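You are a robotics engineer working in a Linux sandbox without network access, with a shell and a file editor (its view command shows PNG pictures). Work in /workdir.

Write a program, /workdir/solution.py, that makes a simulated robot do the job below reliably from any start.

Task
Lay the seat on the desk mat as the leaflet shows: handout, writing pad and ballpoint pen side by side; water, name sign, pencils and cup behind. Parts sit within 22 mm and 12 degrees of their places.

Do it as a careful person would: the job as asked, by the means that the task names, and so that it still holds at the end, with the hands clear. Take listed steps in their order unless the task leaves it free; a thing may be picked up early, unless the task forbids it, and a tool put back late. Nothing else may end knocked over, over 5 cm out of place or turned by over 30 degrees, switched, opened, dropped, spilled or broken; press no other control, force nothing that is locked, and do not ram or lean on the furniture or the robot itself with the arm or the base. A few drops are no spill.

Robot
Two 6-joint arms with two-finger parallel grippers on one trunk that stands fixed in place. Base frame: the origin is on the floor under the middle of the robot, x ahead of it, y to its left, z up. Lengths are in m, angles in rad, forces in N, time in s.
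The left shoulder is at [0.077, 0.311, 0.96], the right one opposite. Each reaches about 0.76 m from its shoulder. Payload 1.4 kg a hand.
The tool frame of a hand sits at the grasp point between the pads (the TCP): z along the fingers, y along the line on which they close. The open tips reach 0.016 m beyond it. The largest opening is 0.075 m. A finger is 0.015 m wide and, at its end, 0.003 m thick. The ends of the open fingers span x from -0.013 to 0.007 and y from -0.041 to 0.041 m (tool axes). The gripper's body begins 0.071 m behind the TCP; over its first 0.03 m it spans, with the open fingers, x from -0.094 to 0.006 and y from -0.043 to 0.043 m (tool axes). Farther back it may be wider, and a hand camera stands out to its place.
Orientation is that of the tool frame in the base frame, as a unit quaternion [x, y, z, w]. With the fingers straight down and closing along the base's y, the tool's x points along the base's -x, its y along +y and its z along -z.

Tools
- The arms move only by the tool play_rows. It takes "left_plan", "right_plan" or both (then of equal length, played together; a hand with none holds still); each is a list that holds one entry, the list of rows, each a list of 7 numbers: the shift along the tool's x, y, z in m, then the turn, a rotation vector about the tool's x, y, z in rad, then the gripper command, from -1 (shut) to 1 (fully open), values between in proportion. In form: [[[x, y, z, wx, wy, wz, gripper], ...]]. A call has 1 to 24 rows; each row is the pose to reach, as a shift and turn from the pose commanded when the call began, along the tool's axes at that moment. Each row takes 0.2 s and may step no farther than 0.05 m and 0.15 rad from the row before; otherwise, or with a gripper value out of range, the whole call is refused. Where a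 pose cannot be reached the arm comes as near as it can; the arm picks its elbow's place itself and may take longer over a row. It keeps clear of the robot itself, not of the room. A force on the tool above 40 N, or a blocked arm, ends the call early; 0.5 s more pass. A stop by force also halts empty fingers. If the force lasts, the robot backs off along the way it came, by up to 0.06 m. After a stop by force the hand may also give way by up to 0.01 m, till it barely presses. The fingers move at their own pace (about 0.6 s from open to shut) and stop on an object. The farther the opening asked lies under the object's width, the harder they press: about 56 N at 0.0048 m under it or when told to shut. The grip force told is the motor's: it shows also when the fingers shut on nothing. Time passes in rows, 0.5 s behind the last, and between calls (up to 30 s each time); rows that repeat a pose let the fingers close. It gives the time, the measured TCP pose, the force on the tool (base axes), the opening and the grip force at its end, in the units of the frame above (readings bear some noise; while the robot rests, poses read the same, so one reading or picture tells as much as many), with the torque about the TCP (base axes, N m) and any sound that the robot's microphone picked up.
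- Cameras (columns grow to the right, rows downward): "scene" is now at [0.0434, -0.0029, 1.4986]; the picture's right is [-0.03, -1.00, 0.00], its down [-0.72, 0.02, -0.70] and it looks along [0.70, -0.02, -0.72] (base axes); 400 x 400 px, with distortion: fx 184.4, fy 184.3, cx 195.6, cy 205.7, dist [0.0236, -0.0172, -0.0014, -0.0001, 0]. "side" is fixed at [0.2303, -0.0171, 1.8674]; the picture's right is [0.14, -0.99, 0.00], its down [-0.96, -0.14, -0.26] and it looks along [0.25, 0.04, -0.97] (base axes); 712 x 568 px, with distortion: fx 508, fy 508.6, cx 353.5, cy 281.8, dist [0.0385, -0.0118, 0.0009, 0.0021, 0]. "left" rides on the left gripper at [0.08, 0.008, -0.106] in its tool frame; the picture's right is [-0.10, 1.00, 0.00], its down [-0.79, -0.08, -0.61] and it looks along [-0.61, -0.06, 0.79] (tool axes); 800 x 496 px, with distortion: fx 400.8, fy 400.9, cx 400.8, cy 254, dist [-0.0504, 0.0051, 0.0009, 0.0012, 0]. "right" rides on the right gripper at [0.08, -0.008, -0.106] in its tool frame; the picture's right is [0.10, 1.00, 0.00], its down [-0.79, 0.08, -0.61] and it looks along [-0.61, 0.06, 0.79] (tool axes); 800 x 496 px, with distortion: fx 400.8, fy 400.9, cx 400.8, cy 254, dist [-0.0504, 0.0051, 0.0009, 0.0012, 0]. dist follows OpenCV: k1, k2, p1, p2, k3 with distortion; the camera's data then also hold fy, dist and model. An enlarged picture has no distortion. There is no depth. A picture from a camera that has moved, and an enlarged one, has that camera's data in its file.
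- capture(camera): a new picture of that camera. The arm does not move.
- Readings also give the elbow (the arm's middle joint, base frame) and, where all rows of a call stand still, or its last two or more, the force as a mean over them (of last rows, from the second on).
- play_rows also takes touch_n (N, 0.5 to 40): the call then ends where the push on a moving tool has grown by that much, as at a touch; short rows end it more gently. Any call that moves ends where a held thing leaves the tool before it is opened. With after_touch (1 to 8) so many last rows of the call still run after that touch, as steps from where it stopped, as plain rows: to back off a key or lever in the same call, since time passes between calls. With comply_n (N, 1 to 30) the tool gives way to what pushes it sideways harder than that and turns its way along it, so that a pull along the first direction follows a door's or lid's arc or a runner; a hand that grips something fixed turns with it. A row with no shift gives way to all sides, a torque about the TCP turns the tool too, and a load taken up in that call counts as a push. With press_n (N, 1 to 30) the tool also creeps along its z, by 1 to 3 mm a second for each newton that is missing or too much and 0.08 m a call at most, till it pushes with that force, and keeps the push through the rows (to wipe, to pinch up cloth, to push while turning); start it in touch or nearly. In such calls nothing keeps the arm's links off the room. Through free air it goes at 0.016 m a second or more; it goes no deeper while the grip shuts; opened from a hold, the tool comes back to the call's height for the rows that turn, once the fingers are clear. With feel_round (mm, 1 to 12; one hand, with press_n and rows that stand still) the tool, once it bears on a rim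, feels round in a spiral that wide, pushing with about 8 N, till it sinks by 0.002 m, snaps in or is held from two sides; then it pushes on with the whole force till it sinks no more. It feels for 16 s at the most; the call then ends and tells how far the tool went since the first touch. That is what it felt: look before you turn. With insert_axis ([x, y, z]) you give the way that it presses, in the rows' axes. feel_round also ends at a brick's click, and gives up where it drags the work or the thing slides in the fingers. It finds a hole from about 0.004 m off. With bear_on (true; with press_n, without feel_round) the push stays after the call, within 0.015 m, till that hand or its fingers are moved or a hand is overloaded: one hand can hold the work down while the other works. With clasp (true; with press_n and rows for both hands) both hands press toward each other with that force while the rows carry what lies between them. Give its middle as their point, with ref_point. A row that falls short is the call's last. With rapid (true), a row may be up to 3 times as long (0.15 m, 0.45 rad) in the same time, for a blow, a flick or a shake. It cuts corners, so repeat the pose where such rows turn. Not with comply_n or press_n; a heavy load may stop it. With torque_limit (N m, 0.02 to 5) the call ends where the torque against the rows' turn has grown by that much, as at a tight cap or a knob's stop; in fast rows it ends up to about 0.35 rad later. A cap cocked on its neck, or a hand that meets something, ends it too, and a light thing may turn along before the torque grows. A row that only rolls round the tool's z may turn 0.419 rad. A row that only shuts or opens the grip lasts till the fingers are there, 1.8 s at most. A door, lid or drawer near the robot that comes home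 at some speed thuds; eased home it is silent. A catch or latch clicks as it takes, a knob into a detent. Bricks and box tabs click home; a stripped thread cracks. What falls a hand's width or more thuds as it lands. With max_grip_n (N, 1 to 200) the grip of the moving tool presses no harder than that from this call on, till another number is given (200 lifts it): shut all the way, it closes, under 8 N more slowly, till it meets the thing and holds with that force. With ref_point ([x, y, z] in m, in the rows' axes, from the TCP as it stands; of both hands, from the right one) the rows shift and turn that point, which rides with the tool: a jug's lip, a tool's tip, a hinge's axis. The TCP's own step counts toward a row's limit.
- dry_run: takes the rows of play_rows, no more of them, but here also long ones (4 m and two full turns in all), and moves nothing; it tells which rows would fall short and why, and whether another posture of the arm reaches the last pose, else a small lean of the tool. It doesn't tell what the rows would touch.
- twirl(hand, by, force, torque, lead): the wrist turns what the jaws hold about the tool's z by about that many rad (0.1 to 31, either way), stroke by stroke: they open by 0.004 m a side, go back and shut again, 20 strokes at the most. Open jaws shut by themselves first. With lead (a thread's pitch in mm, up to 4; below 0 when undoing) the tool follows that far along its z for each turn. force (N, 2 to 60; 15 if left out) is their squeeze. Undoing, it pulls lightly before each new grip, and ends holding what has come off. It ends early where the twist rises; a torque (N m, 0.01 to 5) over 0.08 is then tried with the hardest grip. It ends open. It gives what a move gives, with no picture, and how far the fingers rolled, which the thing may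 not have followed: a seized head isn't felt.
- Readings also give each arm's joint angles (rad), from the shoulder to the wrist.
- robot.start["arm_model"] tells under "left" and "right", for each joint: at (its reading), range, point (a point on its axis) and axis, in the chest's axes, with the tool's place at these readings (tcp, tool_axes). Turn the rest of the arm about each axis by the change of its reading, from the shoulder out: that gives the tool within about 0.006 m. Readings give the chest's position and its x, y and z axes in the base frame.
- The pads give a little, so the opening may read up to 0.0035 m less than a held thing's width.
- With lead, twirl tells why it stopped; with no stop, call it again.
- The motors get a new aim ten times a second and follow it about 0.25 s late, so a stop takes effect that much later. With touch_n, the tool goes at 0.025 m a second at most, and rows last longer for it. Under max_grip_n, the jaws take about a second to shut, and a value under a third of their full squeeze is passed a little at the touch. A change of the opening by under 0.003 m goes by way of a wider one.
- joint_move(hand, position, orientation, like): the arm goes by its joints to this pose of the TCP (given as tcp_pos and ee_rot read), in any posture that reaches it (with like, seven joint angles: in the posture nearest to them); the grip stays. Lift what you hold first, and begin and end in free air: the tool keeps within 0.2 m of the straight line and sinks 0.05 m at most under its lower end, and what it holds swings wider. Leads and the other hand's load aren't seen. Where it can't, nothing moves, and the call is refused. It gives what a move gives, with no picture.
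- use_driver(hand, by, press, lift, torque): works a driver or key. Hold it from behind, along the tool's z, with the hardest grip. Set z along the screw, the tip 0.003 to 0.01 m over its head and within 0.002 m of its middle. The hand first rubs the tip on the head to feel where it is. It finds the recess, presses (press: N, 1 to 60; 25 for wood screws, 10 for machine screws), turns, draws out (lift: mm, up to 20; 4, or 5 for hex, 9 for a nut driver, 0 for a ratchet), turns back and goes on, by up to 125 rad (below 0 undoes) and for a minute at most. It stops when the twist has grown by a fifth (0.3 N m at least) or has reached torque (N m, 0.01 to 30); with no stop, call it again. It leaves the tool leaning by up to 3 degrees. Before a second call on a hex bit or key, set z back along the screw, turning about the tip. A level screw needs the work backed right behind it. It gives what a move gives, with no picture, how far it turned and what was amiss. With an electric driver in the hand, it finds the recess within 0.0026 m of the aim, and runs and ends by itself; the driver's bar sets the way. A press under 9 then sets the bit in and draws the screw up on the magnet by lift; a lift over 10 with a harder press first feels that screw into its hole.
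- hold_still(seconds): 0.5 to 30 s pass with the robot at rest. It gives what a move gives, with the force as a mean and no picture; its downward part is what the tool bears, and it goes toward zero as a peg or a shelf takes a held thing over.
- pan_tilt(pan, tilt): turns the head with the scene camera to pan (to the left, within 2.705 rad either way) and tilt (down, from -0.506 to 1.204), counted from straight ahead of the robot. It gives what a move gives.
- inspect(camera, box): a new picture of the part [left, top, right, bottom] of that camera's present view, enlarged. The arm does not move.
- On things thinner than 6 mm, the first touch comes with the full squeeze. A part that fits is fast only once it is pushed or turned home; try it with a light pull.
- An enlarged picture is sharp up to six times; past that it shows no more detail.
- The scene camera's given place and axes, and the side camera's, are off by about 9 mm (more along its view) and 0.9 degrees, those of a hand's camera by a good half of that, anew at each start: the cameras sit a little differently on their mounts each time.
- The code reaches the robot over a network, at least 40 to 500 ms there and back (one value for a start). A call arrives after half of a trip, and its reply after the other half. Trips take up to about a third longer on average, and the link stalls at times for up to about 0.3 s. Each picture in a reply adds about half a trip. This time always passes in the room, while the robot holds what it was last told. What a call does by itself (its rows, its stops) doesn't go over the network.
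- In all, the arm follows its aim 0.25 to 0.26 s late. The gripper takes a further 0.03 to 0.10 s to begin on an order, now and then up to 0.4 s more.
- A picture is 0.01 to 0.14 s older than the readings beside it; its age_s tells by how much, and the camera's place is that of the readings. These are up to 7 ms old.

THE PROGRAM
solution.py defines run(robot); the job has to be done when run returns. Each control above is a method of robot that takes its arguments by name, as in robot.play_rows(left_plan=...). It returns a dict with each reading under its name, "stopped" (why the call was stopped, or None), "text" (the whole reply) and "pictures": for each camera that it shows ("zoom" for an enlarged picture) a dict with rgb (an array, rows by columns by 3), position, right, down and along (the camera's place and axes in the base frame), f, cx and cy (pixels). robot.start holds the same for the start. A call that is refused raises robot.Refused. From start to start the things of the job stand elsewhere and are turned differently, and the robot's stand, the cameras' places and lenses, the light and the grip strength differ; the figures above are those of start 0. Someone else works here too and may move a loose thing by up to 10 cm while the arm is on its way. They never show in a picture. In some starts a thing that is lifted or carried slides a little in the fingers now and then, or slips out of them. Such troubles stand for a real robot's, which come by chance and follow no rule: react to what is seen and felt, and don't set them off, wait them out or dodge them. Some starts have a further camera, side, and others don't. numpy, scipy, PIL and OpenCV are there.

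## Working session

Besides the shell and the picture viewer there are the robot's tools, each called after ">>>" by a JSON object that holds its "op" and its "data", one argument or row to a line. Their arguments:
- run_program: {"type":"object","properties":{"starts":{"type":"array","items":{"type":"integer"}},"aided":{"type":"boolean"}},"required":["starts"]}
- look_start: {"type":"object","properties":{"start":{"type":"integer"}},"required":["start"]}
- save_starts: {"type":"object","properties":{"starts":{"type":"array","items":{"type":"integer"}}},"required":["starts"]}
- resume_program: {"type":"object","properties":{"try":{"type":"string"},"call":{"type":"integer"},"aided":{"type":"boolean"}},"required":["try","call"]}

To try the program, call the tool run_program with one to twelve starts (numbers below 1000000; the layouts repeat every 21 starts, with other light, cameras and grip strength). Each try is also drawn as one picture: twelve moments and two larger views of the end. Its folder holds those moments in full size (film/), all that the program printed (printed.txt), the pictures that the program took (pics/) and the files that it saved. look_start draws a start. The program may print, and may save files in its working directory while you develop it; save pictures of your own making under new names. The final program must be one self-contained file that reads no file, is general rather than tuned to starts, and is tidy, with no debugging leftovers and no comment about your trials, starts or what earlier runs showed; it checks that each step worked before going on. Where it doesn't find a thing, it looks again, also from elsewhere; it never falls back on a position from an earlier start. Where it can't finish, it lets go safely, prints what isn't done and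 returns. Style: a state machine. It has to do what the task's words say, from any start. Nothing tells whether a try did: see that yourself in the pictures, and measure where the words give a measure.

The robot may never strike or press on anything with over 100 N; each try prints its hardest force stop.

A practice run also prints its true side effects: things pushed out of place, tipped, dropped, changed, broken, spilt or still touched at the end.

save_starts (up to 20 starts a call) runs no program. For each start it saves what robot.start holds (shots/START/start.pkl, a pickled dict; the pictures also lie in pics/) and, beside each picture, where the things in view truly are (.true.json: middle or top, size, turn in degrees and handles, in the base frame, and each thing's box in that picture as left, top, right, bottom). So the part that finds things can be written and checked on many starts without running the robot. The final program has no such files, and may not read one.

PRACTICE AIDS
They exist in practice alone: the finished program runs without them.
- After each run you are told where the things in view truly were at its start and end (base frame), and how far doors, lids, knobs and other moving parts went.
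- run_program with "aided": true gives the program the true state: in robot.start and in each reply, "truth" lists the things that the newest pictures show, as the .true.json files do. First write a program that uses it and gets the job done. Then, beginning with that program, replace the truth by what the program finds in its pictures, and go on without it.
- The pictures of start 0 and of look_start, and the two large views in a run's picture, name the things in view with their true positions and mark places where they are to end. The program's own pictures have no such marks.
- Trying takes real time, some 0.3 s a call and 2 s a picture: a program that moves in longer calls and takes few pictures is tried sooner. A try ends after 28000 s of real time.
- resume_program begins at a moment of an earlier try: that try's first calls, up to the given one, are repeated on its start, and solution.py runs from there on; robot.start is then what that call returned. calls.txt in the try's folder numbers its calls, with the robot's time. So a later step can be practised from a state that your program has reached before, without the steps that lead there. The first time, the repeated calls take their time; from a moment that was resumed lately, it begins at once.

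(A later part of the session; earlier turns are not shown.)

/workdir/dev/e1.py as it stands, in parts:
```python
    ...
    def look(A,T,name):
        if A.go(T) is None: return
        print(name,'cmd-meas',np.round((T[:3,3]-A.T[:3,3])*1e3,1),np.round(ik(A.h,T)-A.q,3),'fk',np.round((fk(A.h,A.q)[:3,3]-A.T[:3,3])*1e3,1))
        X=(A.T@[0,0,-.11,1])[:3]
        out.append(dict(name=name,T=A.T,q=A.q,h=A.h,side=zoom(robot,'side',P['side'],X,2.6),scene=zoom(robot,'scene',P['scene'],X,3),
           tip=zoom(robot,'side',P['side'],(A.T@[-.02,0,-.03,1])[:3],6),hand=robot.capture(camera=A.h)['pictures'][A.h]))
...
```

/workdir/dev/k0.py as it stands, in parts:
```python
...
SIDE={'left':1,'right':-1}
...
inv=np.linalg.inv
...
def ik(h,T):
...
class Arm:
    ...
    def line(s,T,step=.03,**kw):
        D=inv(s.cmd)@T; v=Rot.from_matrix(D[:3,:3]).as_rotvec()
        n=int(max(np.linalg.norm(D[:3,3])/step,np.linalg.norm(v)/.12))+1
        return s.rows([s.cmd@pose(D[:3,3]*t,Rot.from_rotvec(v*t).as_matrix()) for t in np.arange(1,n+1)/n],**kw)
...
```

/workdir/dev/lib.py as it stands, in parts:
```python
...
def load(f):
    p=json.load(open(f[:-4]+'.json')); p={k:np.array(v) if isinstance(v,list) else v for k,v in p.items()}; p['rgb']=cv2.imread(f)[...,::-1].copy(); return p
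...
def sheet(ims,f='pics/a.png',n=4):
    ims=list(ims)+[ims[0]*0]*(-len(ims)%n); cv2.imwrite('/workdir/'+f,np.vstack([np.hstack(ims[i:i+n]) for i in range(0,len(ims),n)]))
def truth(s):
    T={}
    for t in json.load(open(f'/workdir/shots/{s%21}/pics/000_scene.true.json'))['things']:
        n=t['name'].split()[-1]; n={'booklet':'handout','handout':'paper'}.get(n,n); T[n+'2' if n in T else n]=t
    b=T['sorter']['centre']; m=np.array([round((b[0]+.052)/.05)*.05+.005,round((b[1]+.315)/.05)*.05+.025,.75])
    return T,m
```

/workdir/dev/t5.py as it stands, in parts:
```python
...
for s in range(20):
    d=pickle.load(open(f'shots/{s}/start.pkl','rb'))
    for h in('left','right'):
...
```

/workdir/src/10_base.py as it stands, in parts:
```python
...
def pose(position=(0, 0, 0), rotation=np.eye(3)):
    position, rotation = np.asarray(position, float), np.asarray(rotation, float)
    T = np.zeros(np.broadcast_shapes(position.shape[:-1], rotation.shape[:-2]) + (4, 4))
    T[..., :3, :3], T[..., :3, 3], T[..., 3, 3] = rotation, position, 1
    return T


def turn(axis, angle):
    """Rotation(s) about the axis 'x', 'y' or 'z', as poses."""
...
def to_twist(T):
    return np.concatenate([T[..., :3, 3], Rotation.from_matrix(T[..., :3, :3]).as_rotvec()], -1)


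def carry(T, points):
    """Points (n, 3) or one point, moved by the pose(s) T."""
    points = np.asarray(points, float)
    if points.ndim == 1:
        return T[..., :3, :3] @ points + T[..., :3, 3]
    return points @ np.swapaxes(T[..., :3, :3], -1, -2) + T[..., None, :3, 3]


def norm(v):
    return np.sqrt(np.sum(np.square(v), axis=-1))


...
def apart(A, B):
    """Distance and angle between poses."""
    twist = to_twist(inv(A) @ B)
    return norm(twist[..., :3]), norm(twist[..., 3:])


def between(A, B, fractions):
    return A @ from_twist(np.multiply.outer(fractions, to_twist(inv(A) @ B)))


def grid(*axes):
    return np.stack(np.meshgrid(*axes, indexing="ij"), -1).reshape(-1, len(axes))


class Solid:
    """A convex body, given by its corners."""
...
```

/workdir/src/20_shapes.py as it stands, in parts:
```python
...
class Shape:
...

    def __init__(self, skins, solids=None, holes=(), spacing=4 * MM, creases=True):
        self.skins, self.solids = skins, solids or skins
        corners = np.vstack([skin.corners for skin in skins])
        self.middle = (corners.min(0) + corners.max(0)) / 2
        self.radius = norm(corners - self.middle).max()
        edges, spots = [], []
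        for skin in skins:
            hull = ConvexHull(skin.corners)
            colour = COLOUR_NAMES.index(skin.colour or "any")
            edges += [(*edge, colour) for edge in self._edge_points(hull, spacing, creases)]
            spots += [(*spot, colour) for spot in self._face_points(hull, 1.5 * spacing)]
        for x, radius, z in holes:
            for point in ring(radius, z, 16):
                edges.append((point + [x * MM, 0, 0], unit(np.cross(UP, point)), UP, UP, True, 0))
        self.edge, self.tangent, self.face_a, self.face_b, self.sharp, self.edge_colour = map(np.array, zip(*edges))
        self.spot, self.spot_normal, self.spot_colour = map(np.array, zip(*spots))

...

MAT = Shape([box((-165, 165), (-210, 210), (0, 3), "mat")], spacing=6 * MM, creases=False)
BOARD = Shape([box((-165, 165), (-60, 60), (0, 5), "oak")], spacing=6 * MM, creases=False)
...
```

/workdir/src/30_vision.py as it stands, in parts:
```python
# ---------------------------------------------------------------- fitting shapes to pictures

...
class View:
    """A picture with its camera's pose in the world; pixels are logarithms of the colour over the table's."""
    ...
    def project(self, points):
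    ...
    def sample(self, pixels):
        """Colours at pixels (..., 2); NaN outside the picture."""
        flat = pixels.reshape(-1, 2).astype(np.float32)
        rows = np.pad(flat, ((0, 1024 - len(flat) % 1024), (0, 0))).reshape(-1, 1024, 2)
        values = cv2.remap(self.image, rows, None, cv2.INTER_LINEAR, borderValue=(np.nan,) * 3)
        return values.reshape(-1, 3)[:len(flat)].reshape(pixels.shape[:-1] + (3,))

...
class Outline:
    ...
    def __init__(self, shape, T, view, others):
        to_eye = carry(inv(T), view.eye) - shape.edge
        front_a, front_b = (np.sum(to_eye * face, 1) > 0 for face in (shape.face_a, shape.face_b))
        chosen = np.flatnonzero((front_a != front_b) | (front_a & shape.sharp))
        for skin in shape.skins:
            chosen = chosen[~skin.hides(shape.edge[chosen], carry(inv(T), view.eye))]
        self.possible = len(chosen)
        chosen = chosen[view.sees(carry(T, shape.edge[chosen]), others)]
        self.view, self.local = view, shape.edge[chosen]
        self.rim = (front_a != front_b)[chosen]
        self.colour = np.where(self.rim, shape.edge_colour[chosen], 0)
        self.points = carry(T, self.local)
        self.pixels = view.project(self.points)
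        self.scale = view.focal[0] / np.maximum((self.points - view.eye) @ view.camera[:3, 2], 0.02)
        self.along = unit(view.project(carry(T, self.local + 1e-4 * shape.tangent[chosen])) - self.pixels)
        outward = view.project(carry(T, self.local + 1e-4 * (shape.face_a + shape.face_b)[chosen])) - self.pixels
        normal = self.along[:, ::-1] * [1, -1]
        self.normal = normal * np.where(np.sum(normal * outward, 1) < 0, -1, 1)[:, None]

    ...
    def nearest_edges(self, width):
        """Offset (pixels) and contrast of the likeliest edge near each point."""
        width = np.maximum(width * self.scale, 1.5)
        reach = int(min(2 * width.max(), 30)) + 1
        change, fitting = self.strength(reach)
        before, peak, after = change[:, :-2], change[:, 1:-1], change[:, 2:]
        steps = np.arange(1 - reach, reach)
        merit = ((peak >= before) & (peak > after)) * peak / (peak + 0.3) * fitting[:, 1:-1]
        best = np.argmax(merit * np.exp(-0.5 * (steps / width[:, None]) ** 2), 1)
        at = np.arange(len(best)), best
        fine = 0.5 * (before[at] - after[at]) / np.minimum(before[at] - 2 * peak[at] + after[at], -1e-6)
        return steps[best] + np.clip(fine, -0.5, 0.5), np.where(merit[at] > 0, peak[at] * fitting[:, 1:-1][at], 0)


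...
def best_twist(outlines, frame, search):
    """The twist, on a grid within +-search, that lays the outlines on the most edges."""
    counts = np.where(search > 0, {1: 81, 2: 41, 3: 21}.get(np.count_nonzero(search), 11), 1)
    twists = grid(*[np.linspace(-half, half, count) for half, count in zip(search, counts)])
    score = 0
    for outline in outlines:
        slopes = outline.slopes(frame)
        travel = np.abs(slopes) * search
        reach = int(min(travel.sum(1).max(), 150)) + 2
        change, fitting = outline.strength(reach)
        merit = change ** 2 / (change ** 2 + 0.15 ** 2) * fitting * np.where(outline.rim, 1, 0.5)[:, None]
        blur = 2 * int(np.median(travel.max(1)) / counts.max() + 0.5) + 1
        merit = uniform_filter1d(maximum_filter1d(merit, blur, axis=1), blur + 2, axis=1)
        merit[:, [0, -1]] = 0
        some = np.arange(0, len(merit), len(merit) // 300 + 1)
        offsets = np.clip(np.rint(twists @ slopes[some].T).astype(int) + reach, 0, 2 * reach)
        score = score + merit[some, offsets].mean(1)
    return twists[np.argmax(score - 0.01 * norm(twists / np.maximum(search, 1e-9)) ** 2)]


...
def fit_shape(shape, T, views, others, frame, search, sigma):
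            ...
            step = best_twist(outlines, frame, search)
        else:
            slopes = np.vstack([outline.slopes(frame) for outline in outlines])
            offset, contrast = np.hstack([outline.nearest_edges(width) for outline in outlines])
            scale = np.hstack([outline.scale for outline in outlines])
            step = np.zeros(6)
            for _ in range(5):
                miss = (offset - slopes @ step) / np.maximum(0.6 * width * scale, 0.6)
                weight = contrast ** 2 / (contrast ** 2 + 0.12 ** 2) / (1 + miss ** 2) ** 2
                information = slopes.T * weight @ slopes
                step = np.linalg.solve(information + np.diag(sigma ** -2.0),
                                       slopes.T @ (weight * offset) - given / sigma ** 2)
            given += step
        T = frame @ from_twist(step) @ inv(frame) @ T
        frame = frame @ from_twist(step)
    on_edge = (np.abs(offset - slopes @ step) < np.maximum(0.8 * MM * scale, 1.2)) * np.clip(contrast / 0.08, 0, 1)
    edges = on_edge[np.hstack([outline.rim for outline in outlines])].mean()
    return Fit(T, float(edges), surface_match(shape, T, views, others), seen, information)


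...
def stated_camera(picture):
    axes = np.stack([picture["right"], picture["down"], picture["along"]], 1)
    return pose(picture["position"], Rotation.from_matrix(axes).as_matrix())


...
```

View /workdir/pics/a.png

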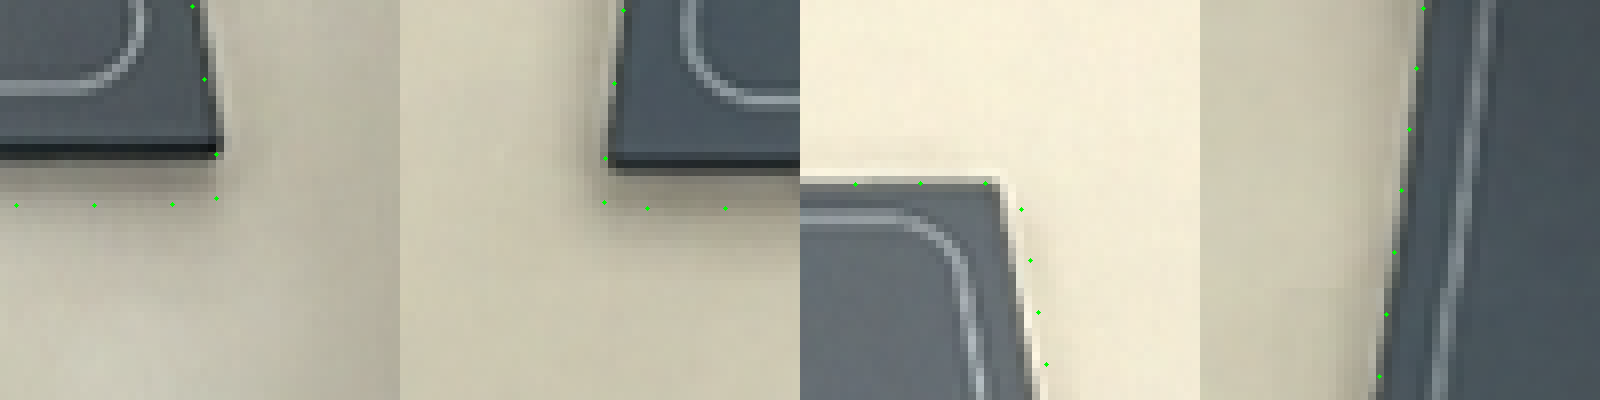

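```bash
cd /workdir && python - <<'E'
import re
s=open('src/20_shapes.py').read()
s=s.replace("spacing=4 * MM, creases=True):\n        self.skins, self.solids = skins, solids or skins","spacing=4 * MM, creases=True, contrast=0.15):\n        self.skins, self.solids, self.contrast = skins, solids or skins, contrast")
s=s.replace('"mat")], spacing=6 * MM, creases=False)','"mat")], spacing=6 * MM, creases=False, contrast=0.6)')
open('src/20_shapes.py','w').write(s)
s=open('src/30_vision.py').read()
s=s.replace("self.view, self.local = view, shape.edge[chosen]","self.view, self.local, self.contrast = view, shape.edge[chosen], shape.contrast")
s=s.replace("* peak / (peak + 0.3) * fitting","* peak / (peak + 2 * self.contrast) * fitting")
s=s.replace("(change ** 2 + 0.15 ** 2)","(change ** 2 + outline.contrast ** 2)")
s=s.replace("(contrast ** 2 + 0.12 ** 2)","(contrast ** 2 + 0.6 * shape.contrast ** 2)")
s=s.replace("np.clip(contrast / 0.08, 0, 1)","np.clip(2 * contrast / shape.contrast, 0, 1)")
open('src/30_vision.py','w').write(s)
E
python dev/t2.py
cat > dev/t6.py <<'E'
from lib import *
ims=[]
for s in range(20):
    Tr,m=truth(s); d=pickle.load(open(f'shots/{s}/start.pkl','rb'))['pictures']
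    p=d.get('side',d['scene']); v=View(p,pose(-m)@stated_camera(p))
    xs=np.arange(.45,-.45,-.004); ys=np.arange(.8,-.8,-.004)
    im=v.sample(v.project(grid(xs,ys,[0]))).reshape(len(xs),len(ys),3); im=np.nan_to_num(np.exp(im)*162-12).clip(0,255).astype('u1')[...,::-1].copy()
    cv2.line(im,(0,56),(400,56),(0,255,0)); cv2.line(im,(90,0),(90,225),(0,255,0)); cv2.putText(im,str(s),(5,215),0,.7,(0,255,255),2)
    ims.append(im)
sheet(ims,n=4)
E
python dev/t6.py
```

```text
0 0.91 [ -1.82   5.09   2.82   4.51 -11.08   7.67] [2.05 0.96 0.47 1.07 2.03 1.1 ]
  res [-0.32 -0.06  0.01  0.07  0.15]
   pen [-2.6 -0.5] board [0.5 0.7] cup [-3.7  0.3] foot [-0.3 -0. ] block [ 0.4 -0.2] holder [-1.6  1.6] sorter [ 0.4 -0.6] pad [ 0.2 -0.4] bottle [0.2 0.4] 
4 0.95 [  4.85   0.57  -9.31   7.04  10.54 -10.85] [1.58 0.93 0.33 1.09 1.77 0.63]
  res [-0.21 -0.1   0.02  0.13  0.21]
   pen [-0.9 -0.3] board [ 0.5 -0.1] cup [ 1.6 -0.6] foot [0.7 0.2] block [-0.4  0.3] holder [ 1.3 -0.3] sorter [ 0.  -0.4] pad [ 0.5 -0.7] bottle [-0.3  0.8] 
112 0.97 [-12.4   -0.39  13.07   1.35  12.94   1.8 ] [1.74 0.91 0.4  1.07 1.99 0.63]
  res [-0.12 -0.04  0.01  0.1   0.21]
   pen [-1.3  0. ] board [-0.   0.5] cup [-0.   0.2] foot [0.  0.5] block [ 0.6 -0.1] holder [ 0.8 -0.8] sorter [ 0.9 -0.3] pad [-0. -0.] bottle [ 0.2 -0.4] 
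1010 0.96 [  1.45   4.37  11.78 -13.21   3.74  -1.25] [1.62 0.82 0.42 0.94 1.76 0.59]
  res [-0.08 -0.02  0.03  0.08  0.15]
   pen [-1.7 -0.1] board [0.3 0.4] cup [0.9 0.4] foot [ 0.1 -0.2] block [-1.8 -1.1] holder [ 0.5 -0.7] sorter [-0.2 -0.2] pad [ 0.4 -0.4] bottle [0.1 0.7] 
16 0.94 [ -0.83   8.22 -23.03   8.94  -1.48   2.58] [1.65 0.85 0.3  0.97 1.8  0.64]
  res [-0.16 -0.03  0.06  0.14  0.24]
   pen [-1.3  0.4] board [-0.1  0.4] cup [0.4 0.5] foot [ 0.4 -0.1] block [ 0.2 -0.2] holder [-1.9 -1.5] sorter [ 0.5 -0.8] pad [-0.4 -0.9] bottle [-0.  -0.4] 
1009 0.9 [  6.92  -4.35 -10.21  11.06 -11.25 -14.55] [1.78 0.89 0.33 1.02 1.98 0.66]
  res [-0.2  -0.06  0.01  0.08  0.17]
   pen [-2.5  0.3] board [0.3 0.2] cup [-4.5  1. ] foot [-0.1  1. ] block [ 0.3 -0.4] holder [-0.8 -0.5] sorter [ 0.1 -0.5] pad [ 0.3 -0.6] bottle [ 0.2 -0.2] 
```

View /workdir/pics/a.png

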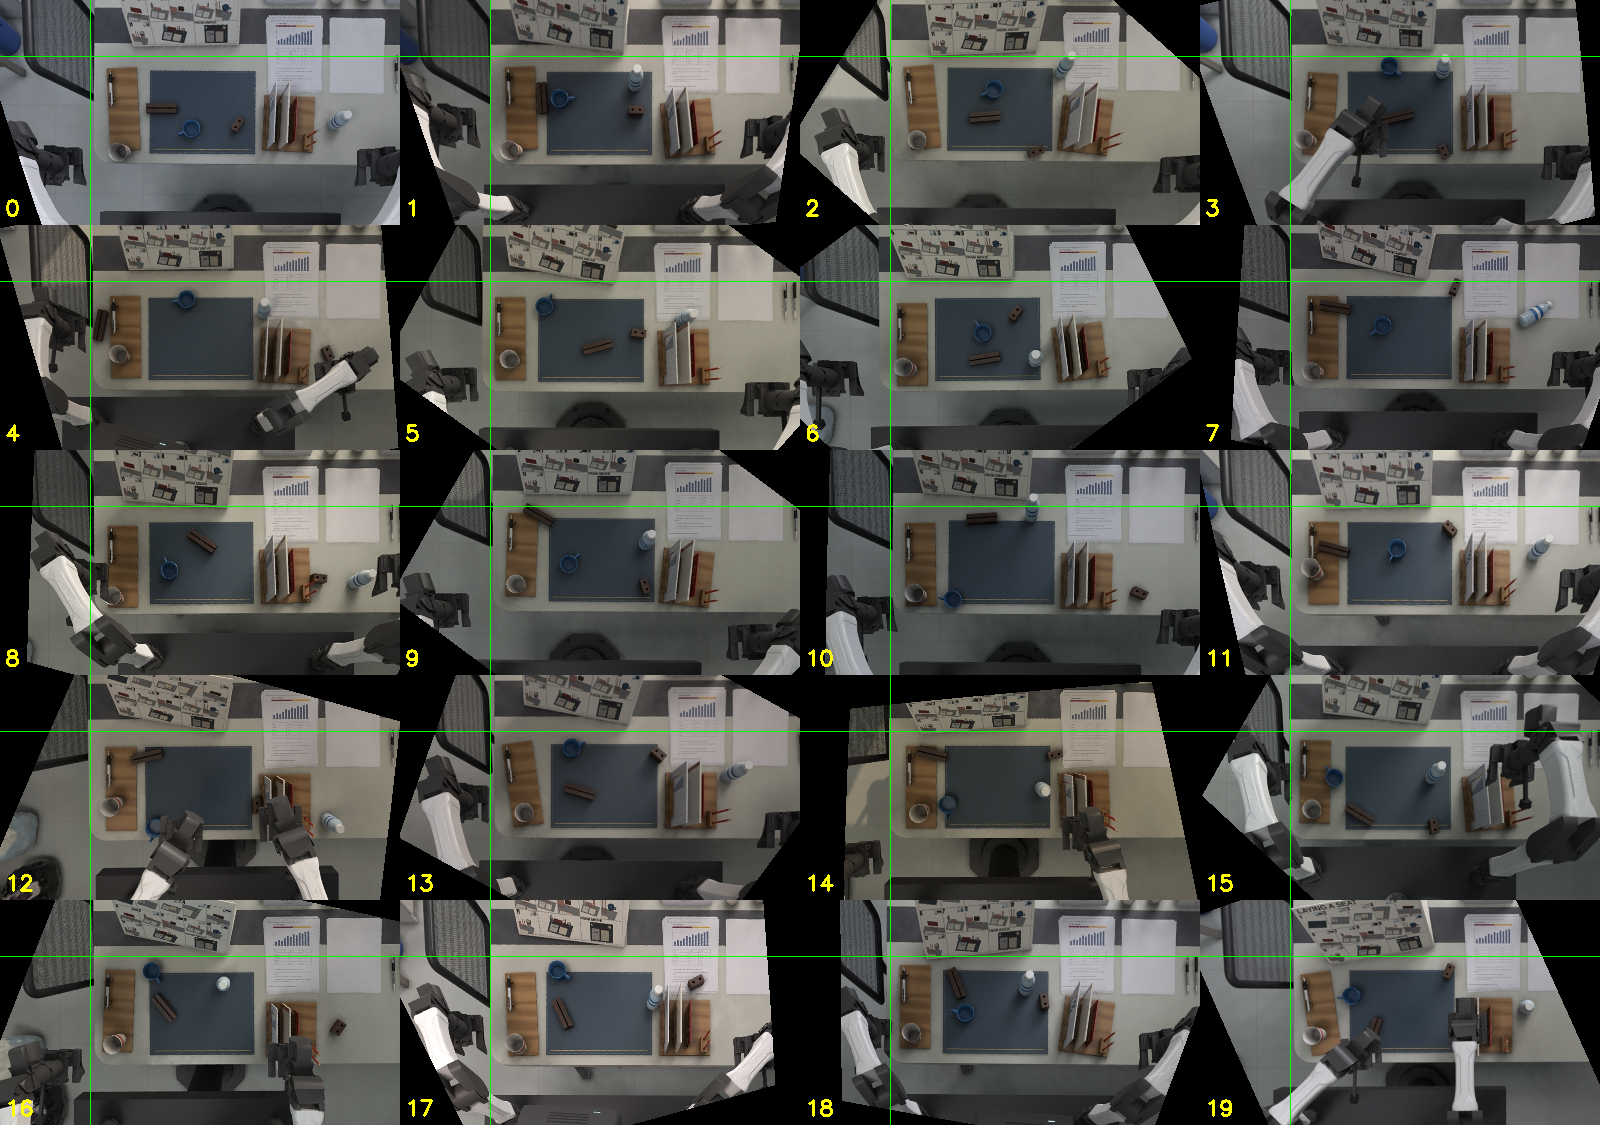

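```bash
cd /workdir && python dev/c2.py && cat > dev/t6.py <<'E'
import sys; sys.path.insert(0,'dev')
from k0 import *
np.set_printoptions(suppress=True,linewidth=200,precision=1)
for s in (4,112,1010):
    O=pickle.load(open(f'runs/007_start{s}/e2.pkl','rb'))
    for h in SIDE:
        V=[v for v in O['views'] if v['h']==h]
        E=np.array([ik(h,v['T'])-v['qc'] for v in V]); D=np.array([np.sign(v['qc']-v['q0']) for v in V]); L=np.array([v['q']-v['qe'] for v in V])
        b=[np.linalg.lstsq(np.c_[np.ones(len(E)),D[:,j]],E[:,j],rcond=None) for j in range(6)]
        print(s,h,'bias',np.array([x[0][0] for x in b])*1e3,'dir',np.array([x[0][1] for x in b])*1e3,'rest',np.sqrt([x[1][0]/len(E) for x in b])*1e3,'late',np.abs(L).mean(0)*1e3)
E
python dev/t6.py
```

```text
4 left off 22 cost 113.7 rms [2.34 1.75 0.52 2.84 3.68 3.92]
4 left sag 22 cost 100.1 rms [1.57 2.21 0.56 3.87 3.06 3.53]
4 left lash 22 cost 87.6 rms [2.   1.99 0.67 2.93 3.08 3.74]
4 left both 22 cost 78.1 rms [1.37 2.48 0.63 4.39 3.05 3.03]
[[  4.4  17.8 -38.7  26.5  30.9 -38.1   4.2   7.5  -0.2  -7.   -1.5  -1.9]
 [  0.   -0.4   4.2  -0.   -1.4  -0.    2.4   2.7  -5.    3.8  -0.1   1. ]]
4 right off 22 cost 167.2 rms [3.38 2.16 1.64 5.36 3.27 3.27]
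4 right sag 22 cost 91.1 rms [2.75 2.24 0.74 5.21 4.36 2.57]
4 right lash 22 cost 153.7 rms [3.14 2.07 1.75 4.82 4.58 3.07]
4 right both 22 cost 83.4 rms [2.79 2.04 0.68 4.62 4.9  2.7 ]
[[ -2.3  34.6 -73.1  42.6  24.8 -45.1   0.9  -3.6  -0.1   3.3  -4.8  -5.7]
 [ -0.   -2.1  10.8 -14.6 -23.6   0.   -0.2   4.7  -7.    3.6   1.4   0.2]]
112 left off 22 cost 134.0 rms [2.37 1.8  1.35 3.93 2.77 3.1 ]
112 left sag 22 cost 86.6 rms [2.19 1.66 0.85 4.19 3.19 3.58]
112 left lash 22 cost 122.3 rms [2.17 1.72 1.38 3.18 2.68 2.73]
112 left both 22 cost 81.0 rms [2.29 1.63 0.81 4.08 3.23 3.28]
[[-17.1  31.  -37.4  65.7  -5.  -27.6  -1.5  -6.4   5.7   0.4   0.6   4.1]
 [  0.   -1.7   0.3  -0.7 -12.5   0.    0.8   4.3  -4.9   2.1   0.    1.4]]
112 right off 21 cost 73.3 rms [1.98 1.83 1.41 2.72 3.18 2.93]
112 right sag 21 cost 58.6 rms [1.75 2.03 1.3  3.73 3.   3.15]
112 right lash 21 cost 70.1 rms [1.92 1.89 1.41 2.77 3.12 2.61]
112 right both 21 cost 54.4 rms [1.71 2.11 1.35 3.48 2.79 2.89]
[[-21.1  26.2 -26.9  33.5 -16.2   8.6  -2.3  -2.4   6.3   2.   -6.8  -2.6]
 [ -0.   -0.4   2.7   3.7  -8.2  -0.    0.7   3.8  -3.9   4.6   1.6   0.8]]
1010 left off 21 cost 58.3 rms [1.24 1.22 0.61 3.09 2.62 1.79]
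1010 left sag 21 cost 55.9 rms [1.15 1.09 0.6  2.89 2.5  1.67]
1010 left lash 21 cost 57.3 rms [1.23 1.23 0.6  3.11 2.51 1.71]
1010 left both 21 cost 54.7 rms [1.11 1.09 0.59 2.82 2.45 1.61]
[[ -4.8   5.7 -16.2  12.7   1.3   8.2  -2.7   1.5  -4.3  -2.1  10.6  10.5]
 [  0.   -0.    2.2   1.7  -4.8   0.    0.4   0.9  -2.5   2.    0.5   0.5]]
1010 right off 22 cost 56.3 rms [1.39 1.66 0.75 2.95 2.82 1.57]
1010 right sag 22 cost 42.0 rms [1.14 1.63 0.54 3.13 2.32 1.62]
1010 right lash 22 cost 50.9 rms [1.37 1.76 0.75 3.16 2.7  1.56]
1010 right both 22 cost 37.1 rms [1.11 1.6  0.56 2.94 2.06 1.56]
[[ 10.5 -16.   23.7 -34.7  13.  -18.1   2.8   2.4   0.2   2.5   0.9  -2. ]
 [ -0.    1.   -0.8   2.6  -1.5   0.    0.2  -2.5   3.5   1.5   1.6   0.9]]
4 left bias [ 0.9  0.8 -1.5  1.6  0.3  1. ] dir [-0.8 -0.8  0.5 -1.1 -2.6 -3. ] rest [2.1 2.5 3.7 3.6 2.5 2.3] late [0.7 0.4 0.9 0.5 0.7 0.7]
4 right bias [-0.8  0.9 -1.7  1.1 -0.5 -0.1] dir [-1.3 -1.3 -1.3 -2.3 -3.4 -2.9] rest [2.7 2.8 3.8 2.6 2.3 3.3] late [0.6 1.  1.4 0.7 0.8 1.1]
112 left bias [ 1.1  0.   2.  -2.1  0.3  1.3] dir [-1.4 -1.7 -1.5 -1.7 -2.6 -2.3] rest [4.7 5.4 7.3 4.5 2.7 5.1] late [0.4 0.8 0.8 0.5 0.5 0.6]
112 right bias [-3.4 -3.1  3.6 -0.6 -1.5 -4.1] dir [-0.5 -3.2 -2.8 -2.6 -3.5 -4.4] rest [ 4.8  6.8 11.2  7.8  3.   5.1] late [0.5 0.4 0.6 0.3 0.7 0.5]
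1010 left bias [-0.1  0.1  0.1 -0.   0.2  0.6] dir [-0.3 -1.5 -0.3 -0.9 -2.3 -3.7] rest [1.5 3.9 5.4 4.3 2.2 2.8] late [0.6 0.5 1.4 0.7 0.5 0.9]
1010 right bias [ 0.7 -0.2 -0.  -0.6  0.9  1. ] dir [-0.4 -1.9 -0.6 -3.3 -3.4 -3.7] rest [2.  4.4 5.8 3.6 2.6 2.8] late [0.5 0.5 0.4 0.6 0.8 0.5]
```

```bash
cd /workdir
cat > src/40_arm.py <<'E'
# ---------------------------------------------------------------- the arms

class Setback(Exception):
    """A step did not work; the job goes on with a fresh look."""


SHOULDER, UPPER_ARM, FOREARM, WRIST, HAND, ELBOW_BEND = 0.02, 0.264, 0.2522, 0.0739, (0.044, 0, 0.1664), 0.2401
JOINT_LOW = np.array([-2.0, -1.2, ELBOW_BEND + 0.27, -1.536, 0.035, -2.059])
JOINT_HIGH = np.array([1.7, 2.059, 2.85, 1.536, 3.107, 2.059])
JOINT_LEVERS = np.array([0.5, 0.45, 0.4, 0.3, 0.3, 0.3])
REST = np.array([-1.25, -0.1, 1.75, 1.2, np.pi / 2, 0])
WIDEST = 75 * MM
ROW_SHIFT, ROW_TURN, ROWS_PER_CALL = 0.045, 0.135, 24


def link_poses(side, q):
    """Shoulder, elbow, wrist and tool in the frame of the arm's foot."""
    q = np.moveaxis(q, -1, 0)
    shoulder = turn("z", -side * q[0]) @ pose((SHOULDER, 0, 0)) @ turn("y", q[1])
    elbow = shoulder @ pose(UPPER_ARM * UP) @ turn("y", q[2] - ELBOW_BEND)
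    wrist = elbow @ pose(FOREARM * UP) @ turn("y", q[3] + ELBOW_BEND)
    tool = wrist @ pose(WRIST * UP) @ turn("x", side * (np.pi / 2 - q[4])) @ turn("z", -side * q[5]) @ pose(HAND)
    return shoulder, elbow, wrist, tool


def joint_angles(side, tool):
    """The inverse of link_poses, elbow up; a pose out of reach gives a straight elbow."""
    centre = carry(tool, -np.array(HAND))
    heading = np.arctan2(centre[..., 1], centre[..., 0])
    R = turn("z", -heading) @ tool
    pitch = np.arctan2(R[..., 0, 2], R[..., 2, 2]) % (2 * np.pi)
    out = norm(centre[..., :2]) - SHOULDER - WRIST * np.sin(pitch)
    up = centre[..., 2] - WRIST * np.cos(pitch)
    elbow = np.arccos(np.clip((out ** 2 + up ** 2 - UPPER_ARM ** 2 - FOREARM ** 2) / (2 * UPPER_ARM * FOREARM), -1, 1))
    lean = np.arctan2(out, up) - np.arctan2(FOREARM * np.sin(elbow), UPPER_ARM + FOREARM * np.cos(elbow))
    return np.stack([-side * heading, lean, elbow + ELBOW_BEND, pitch - lean - elbow - ELBOW_BEND,
                     np.pi / 2 + side * np.arcsin(np.clip(R[..., 1, 2], -1, 1)),
                     -side * np.arctan2(R[..., 1, 0], R[..., 1, 1])], -1)


def weight_levers(side, q):
    """How far the hand sinks for each joint's turn, which is what makes that joint sag."""
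    height = carry(link_poses(side, q[..., None, :] + 1e-4 * np.eye(7, 6))[3], (-0.044, 0, -0.1))[..., 2]
    return (height[..., 6:] - height[..., :6]) / 1e-4


def joint_room(q):
    return np.minimum(q - JOINT_LOW, JOINT_HIGH - q).min(-1)


def fingers(gap, *sections):
    """Both fingers between sections (z, x of the slanted edge, thickness at the straight edge)."""
    corners = np.array([corner for z, x, thick in sections
                        for corner in ((6.5, 0, z), (6.5, thick, z), (x, 0, z), (x, 2.7, z))]) * MM
    return [Solid((corners + [0, gap / 2, 0]) * [1, side, 1], "black") for side in (-1, 1)]


FINGER_SECTIONS = [(16, -4.8, 2.7), (-8, -24.4, 7), (-38, -65, 22), (-54, -94, 24)]
HAND_BODY = [box((-94, 6), (-43, 43), (-75, -54)), box((-74, -14), (-30, 30), (-195, -75)),
             box((-14, 70), (-12, 12), (-114, -98)), box((65, 95), (-20, 20), (-122, -92))]
FINGER_BALLS = np.array([(4.5, 1.4, 14, 2.3), (-3, 1.4, 14, 2.3), (3, 2, 6, 3.5), (-9, 2, 6, 3.5), (2, 3, -5, 5),
                         (-17, 2, -5, 5), (0, 5, -18, 8), (-31, 3, -19, 7), (-3, 9, -33, 12), (-25, 6, -33, 10),
                         (-50, 4, -35, 9), (-5, 11, -48, 14), (-35, 8, -48, 12), (-78, 0, -49, 10)]) * MM
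PALM_BALLS = np.array([(x, y, -66, 15) for x in (-82, -57, -31, -6) for y in (-31, 0, 31)]
                      + [(-44, 0, z, 33) for z in (-100, -133, -166)]
                      + [(x, 0, -106, 12) for x in (5, 30, 55)] + [(80, y, -107, 19) for y in (-8, 8)]) * MM
WRIST_BALLS = np.array([(0, -18, 0, 42), (0, 18, 0, 42), (-15, 0, 40, 42), (-52, 0, 74, 36), (10, 0, 74, 36)]) * MM
LINK_BALLS = np.array([(0, 0, z, 48) for z in (60, 125, 190, 255)]) * MM


def hand_balls(gap):
    """Rows of x, y, z and radius that fill the hand, in the tool frame."""
    return np.vstack([(FINGER_BALLS + [0, gap / 2, 0, 0]) * [1, side, 1, 1] for side in (-1, 1)] + [PALM_BALLS])


def hand_solids(gap):
    return [solid for k in range(3) for solid in fingers(gap, *FINGER_SECTIONS[k:k + 2])] + HAND_BODY


class Arm:
    """One arm. Joint angles are those it reads; poses are true ones in the world."""

    def __init__(self, robot, name):
        self.robot, self.name = robot, name
        self.side = 1 if name == "left" else -1
        self.foot_on_robot = self.foot = pose((0.06, 0.3 * self.side, 0.96))
        self.offset, self.sag = np.zeros(6), np.zeros(6)
        self.opening = WIDEST
        self.read(robot.start)
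        self.mount = inv(self.tool) @ stated_camera(robot.start["pictures"][name])
        self.table_colour = TABLE_GREY

    def read(self, reply):
        self.q = np.delete(reply[f"{self.name}_joint angles"], 2)
        self.gap = reply[f"{self.name}_finger_gap"]
        self.force = np.array(reply[f"{self.name}_contact_force"])

    def misreading(self, q):
        return self.offset + self.sag * weight_levers(self.side, q)

    def tool_at(self, q):
        return self.foot @ link_poses(self.side, q + self.misreading(q))[3]

    @property
    def tool(self):
        return self.tool_at(self.q)

    def solve_roughly(self, tools):
        return joint_angles(self.side, inv(self.foot) @ tools) - self.misreading(WORK_POSTURE)

    def solve(self, tools):
        return joint_angles(self.side, inv(self.foot) @ tools) - self.misreading(self.solve_roughly(tools))

    def balls(self, q, in_hand):
        """Centres and radii of balls that fill the arm at these joint angles, with those given in the tool frame."""
        groups = (LINK_BALLS[1:], LINK_BALLS[:-1], WRIST_BALLS, in_hand)
        frames = link_poses(self.side, q + self.misreading(WORK_POSTURE))
        centres = [carry(self.foot @ frame, group[:, :3]) for frame, group in zip(frames, groups)]
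        return np.concatenate(centres, -2), np.concatenate([group[:, 3] for group in groups])

    def solids(self):
        """The hand, then the wrist and the two links, as they stand."""
        shoulder, elbow, wrist, tool = (self.foot @ T for T in link_poses(self.side, self.q + self.misreading(self.q)))
        link = box((-40, 40), (-40, 40), (-35, 290))
        return ([solid.at(tool, MM) for solid in hand_solids(self.gap)]
                + [box((-80, 35), (-45, 45), (-35, 105)).at(wrist), link.at(elbow), link.at(shoulder)])

    def play(self, path, **options):
        """Run through joint angles, one row each. Rows count from the pose that is read, which takes out the sag."""
        for first in range(0, len(path), ROWS_PER_CALL):
            tools = link_poses(self.side, np.vstack([self.q, path[first:first + ROWS_PER_CALL]]))[3]
            rows = np.c_[to_twist(inv(tools[0]) @ tools[1:]), np.full(len(tools) - 1, 2 * self.opening / WIDEST - 1)]
            try:
                reply = self.robot.play_rows(**{f"{self.name}_plan": [rows.tolist()]}, **options)
            except self.robot.Refused as refusal:
                raise Setback(f"a move of the {self.name} arm was refused: {refusal}") from refusal
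            self.read(reply)
            if reply["stopped"]:
                raise Setback(f"the {self.name} arm was stopped: {reply['stopped']}")

    def follow(self, waypoints, pace=1.0, **options):
        """Move through joint angles at this share of the top speed, easing in and out."""
        corners = np.vstack([self.q, waypoints])
        fine = np.vstack([np.linspace(a, b, 40, endpoint=False) for a, b in zip(corners, corners[1:])] + [corners[-1]])
        tools = link_poses(self.side, fine)[3]
        shift, angle = apart(tools[:-1], tools[1:])
        rows = np.max([shift / ROW_SHIFT, angle / ROW_TURN, np.abs(np.diff(fine, axis=0)).max(1) / 0.2], 0) / pace
        count = int(rows.sum()) + 3
        speed = np.minimum(1, np.minimum(np.arange(count) + 1, count - np.arange(count)) / 3)
        marks = np.cumsum(speed) / speed.sum() * rows.sum()
        self.play(np.stack([np.interp(marks, np.r_[0, np.cumsum(rows)], joint) for joint in fine.T], 1), **options)

    def move(self, *tools, pace=0.4, **options):
        """Move the tool in straight lines through the poses."""
        corners = [self.tool, *tools]
        path = self.solve(np.vstack([between(a, b, np.arange(1, 7) / 6) for a, b in zip(corners, corners[1:])]))
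        if np.abs(np.diff(np.vstack([self.q, path]), axis=0)).max() > 0.7:
            raise Setback(f"the {self.name} arm cannot go straight there")
        self.follow(np.clip(path, JOINT_LOW - [0, 0, 0.1, 0, 0, 0], JOINT_HIGH), pace, **options)

    def settle(self, tool, within=0.8 * MM):
        """Work off the error that the joints' friction leaves."""
        for _ in range(3):
            shift, angle = apart(self.tool, tool)
            if shift < within and angle < 12 * within:
                break
            self.play([self.solve(tool)])

    def open(self, opening):
        self.opening = min(opening, WIDEST)
        self.play([self.q] * 2)

    def shut(self, force):
        self.opening = 0.0
        for _ in range(5):
            before = self.gap
            self.play([self.q] * 2, max_grip_n=force)
            if abs(self.gap - before) < MM:
                break
E
sed -i 's/^WIDEST = 75 \* MM/WORK_POSTURE = np.array([0, 0.7, 1.4, 0.5, np.pi \/ 2, 0])\nWIDEST = 75 * MM/' src/40_arm.py
cat > dev/t6.py <<'E'
from lib import *
O=pickle.load(open(f'runs/007_start4/e2.pkl','rb'))
for h,sd in (('left',1),('right',-1)):
    V=[v for v in O['views'] if v['h']==h]; q=np.array([v['q'] for v in V]); T=np.array([v['T'] for v in V]); F=pose((.06,.3*sd,.96))@link_poses(sd,q)[3]
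    C=np.array([stated_camera(v['pic']) for v in V])
    print(q[0].tolist(),V[0]['pic']['along'],V[0]['pic']['position'],to_twist(inv(F)@T).std(0)*1e3,to_twist(inv(F)@T).mean(0)*1e3,np.abs(joint_angles(sd,link_poses(sd,q)[3])-q).max())
    print(to_twist(inv(F)@C).std(0)*1e3,to_twist(inv(T)@C).std(0)*1e3,to_twist(inv(F)@C).mean(0).round(5).tolist())
for k,t in truth(3)[0].items(): print(k,t.get('size'))
print(weight_levers(1,WORK_POSTURE))
E
python dev/t6.py
```

```text
[0.777, 0.157, 1.567, 1.117, 1.41, 1.087] [ 0.68 -0.13 -0.72] [0.18 0.02 1.11] [0.19 0.24 0.21 0.98 0.94 1.01] [-0.03  0.04  0.   -0.36  0.23 -0.06] 6.661338147750939e-16
[0.39 0.4  0.2  1.07 1.03 0.64] [0.34 0.34 0.2  1.19 1.26 0.67] [0.08067, 0.00827, -0.10388, -0.49719, -0.54784, 1.60024]
[0.759, -0.166, 1.937, 1.103, 1.714, 0.199] [ 0.69  0.42 -0.59] [ 0.16 -0.19  1.07] [0.23 0.2  0.2  0.98 0.52 0.75] [-0.02 -0.02 -0.    0.15  0.2  -0.24] 4.440892098500626e-16
[0.43 0.45 0.19 0.84 1.16 0.6 ] [0.53 0.43 0.24 0.96 0.98 0.79] [0.07935, -0.00823, -0.10714, -0.53281, -0.48372, 1.4138]
handout [0.148, 0.21, 0.004]
pad [0.148, 0.21, 0.006]
pen [0.012, 0.014, 0.141]
foot [0.12, 0.036, 0.022]
plate [0.16, 0.003, 0.08]
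bottle [0.051, 0.051, 0.134]
block [0.056, 0.03, 0.034]
pencil [0.007, 0.007, 0.146]
pencil2 [0.007, 0.007, 0.146]
holder [0.095, 0.066, 0.036]
cup [0.069, 0.067, 0.076]
mat [0.42, 0.33, 0.003]
sorter [0.2, 0.22, 0.043]
board [0.12, 0.33, 0.017]
[ 0.    0.48  0.31  0.07 -0.    0.  ]
```

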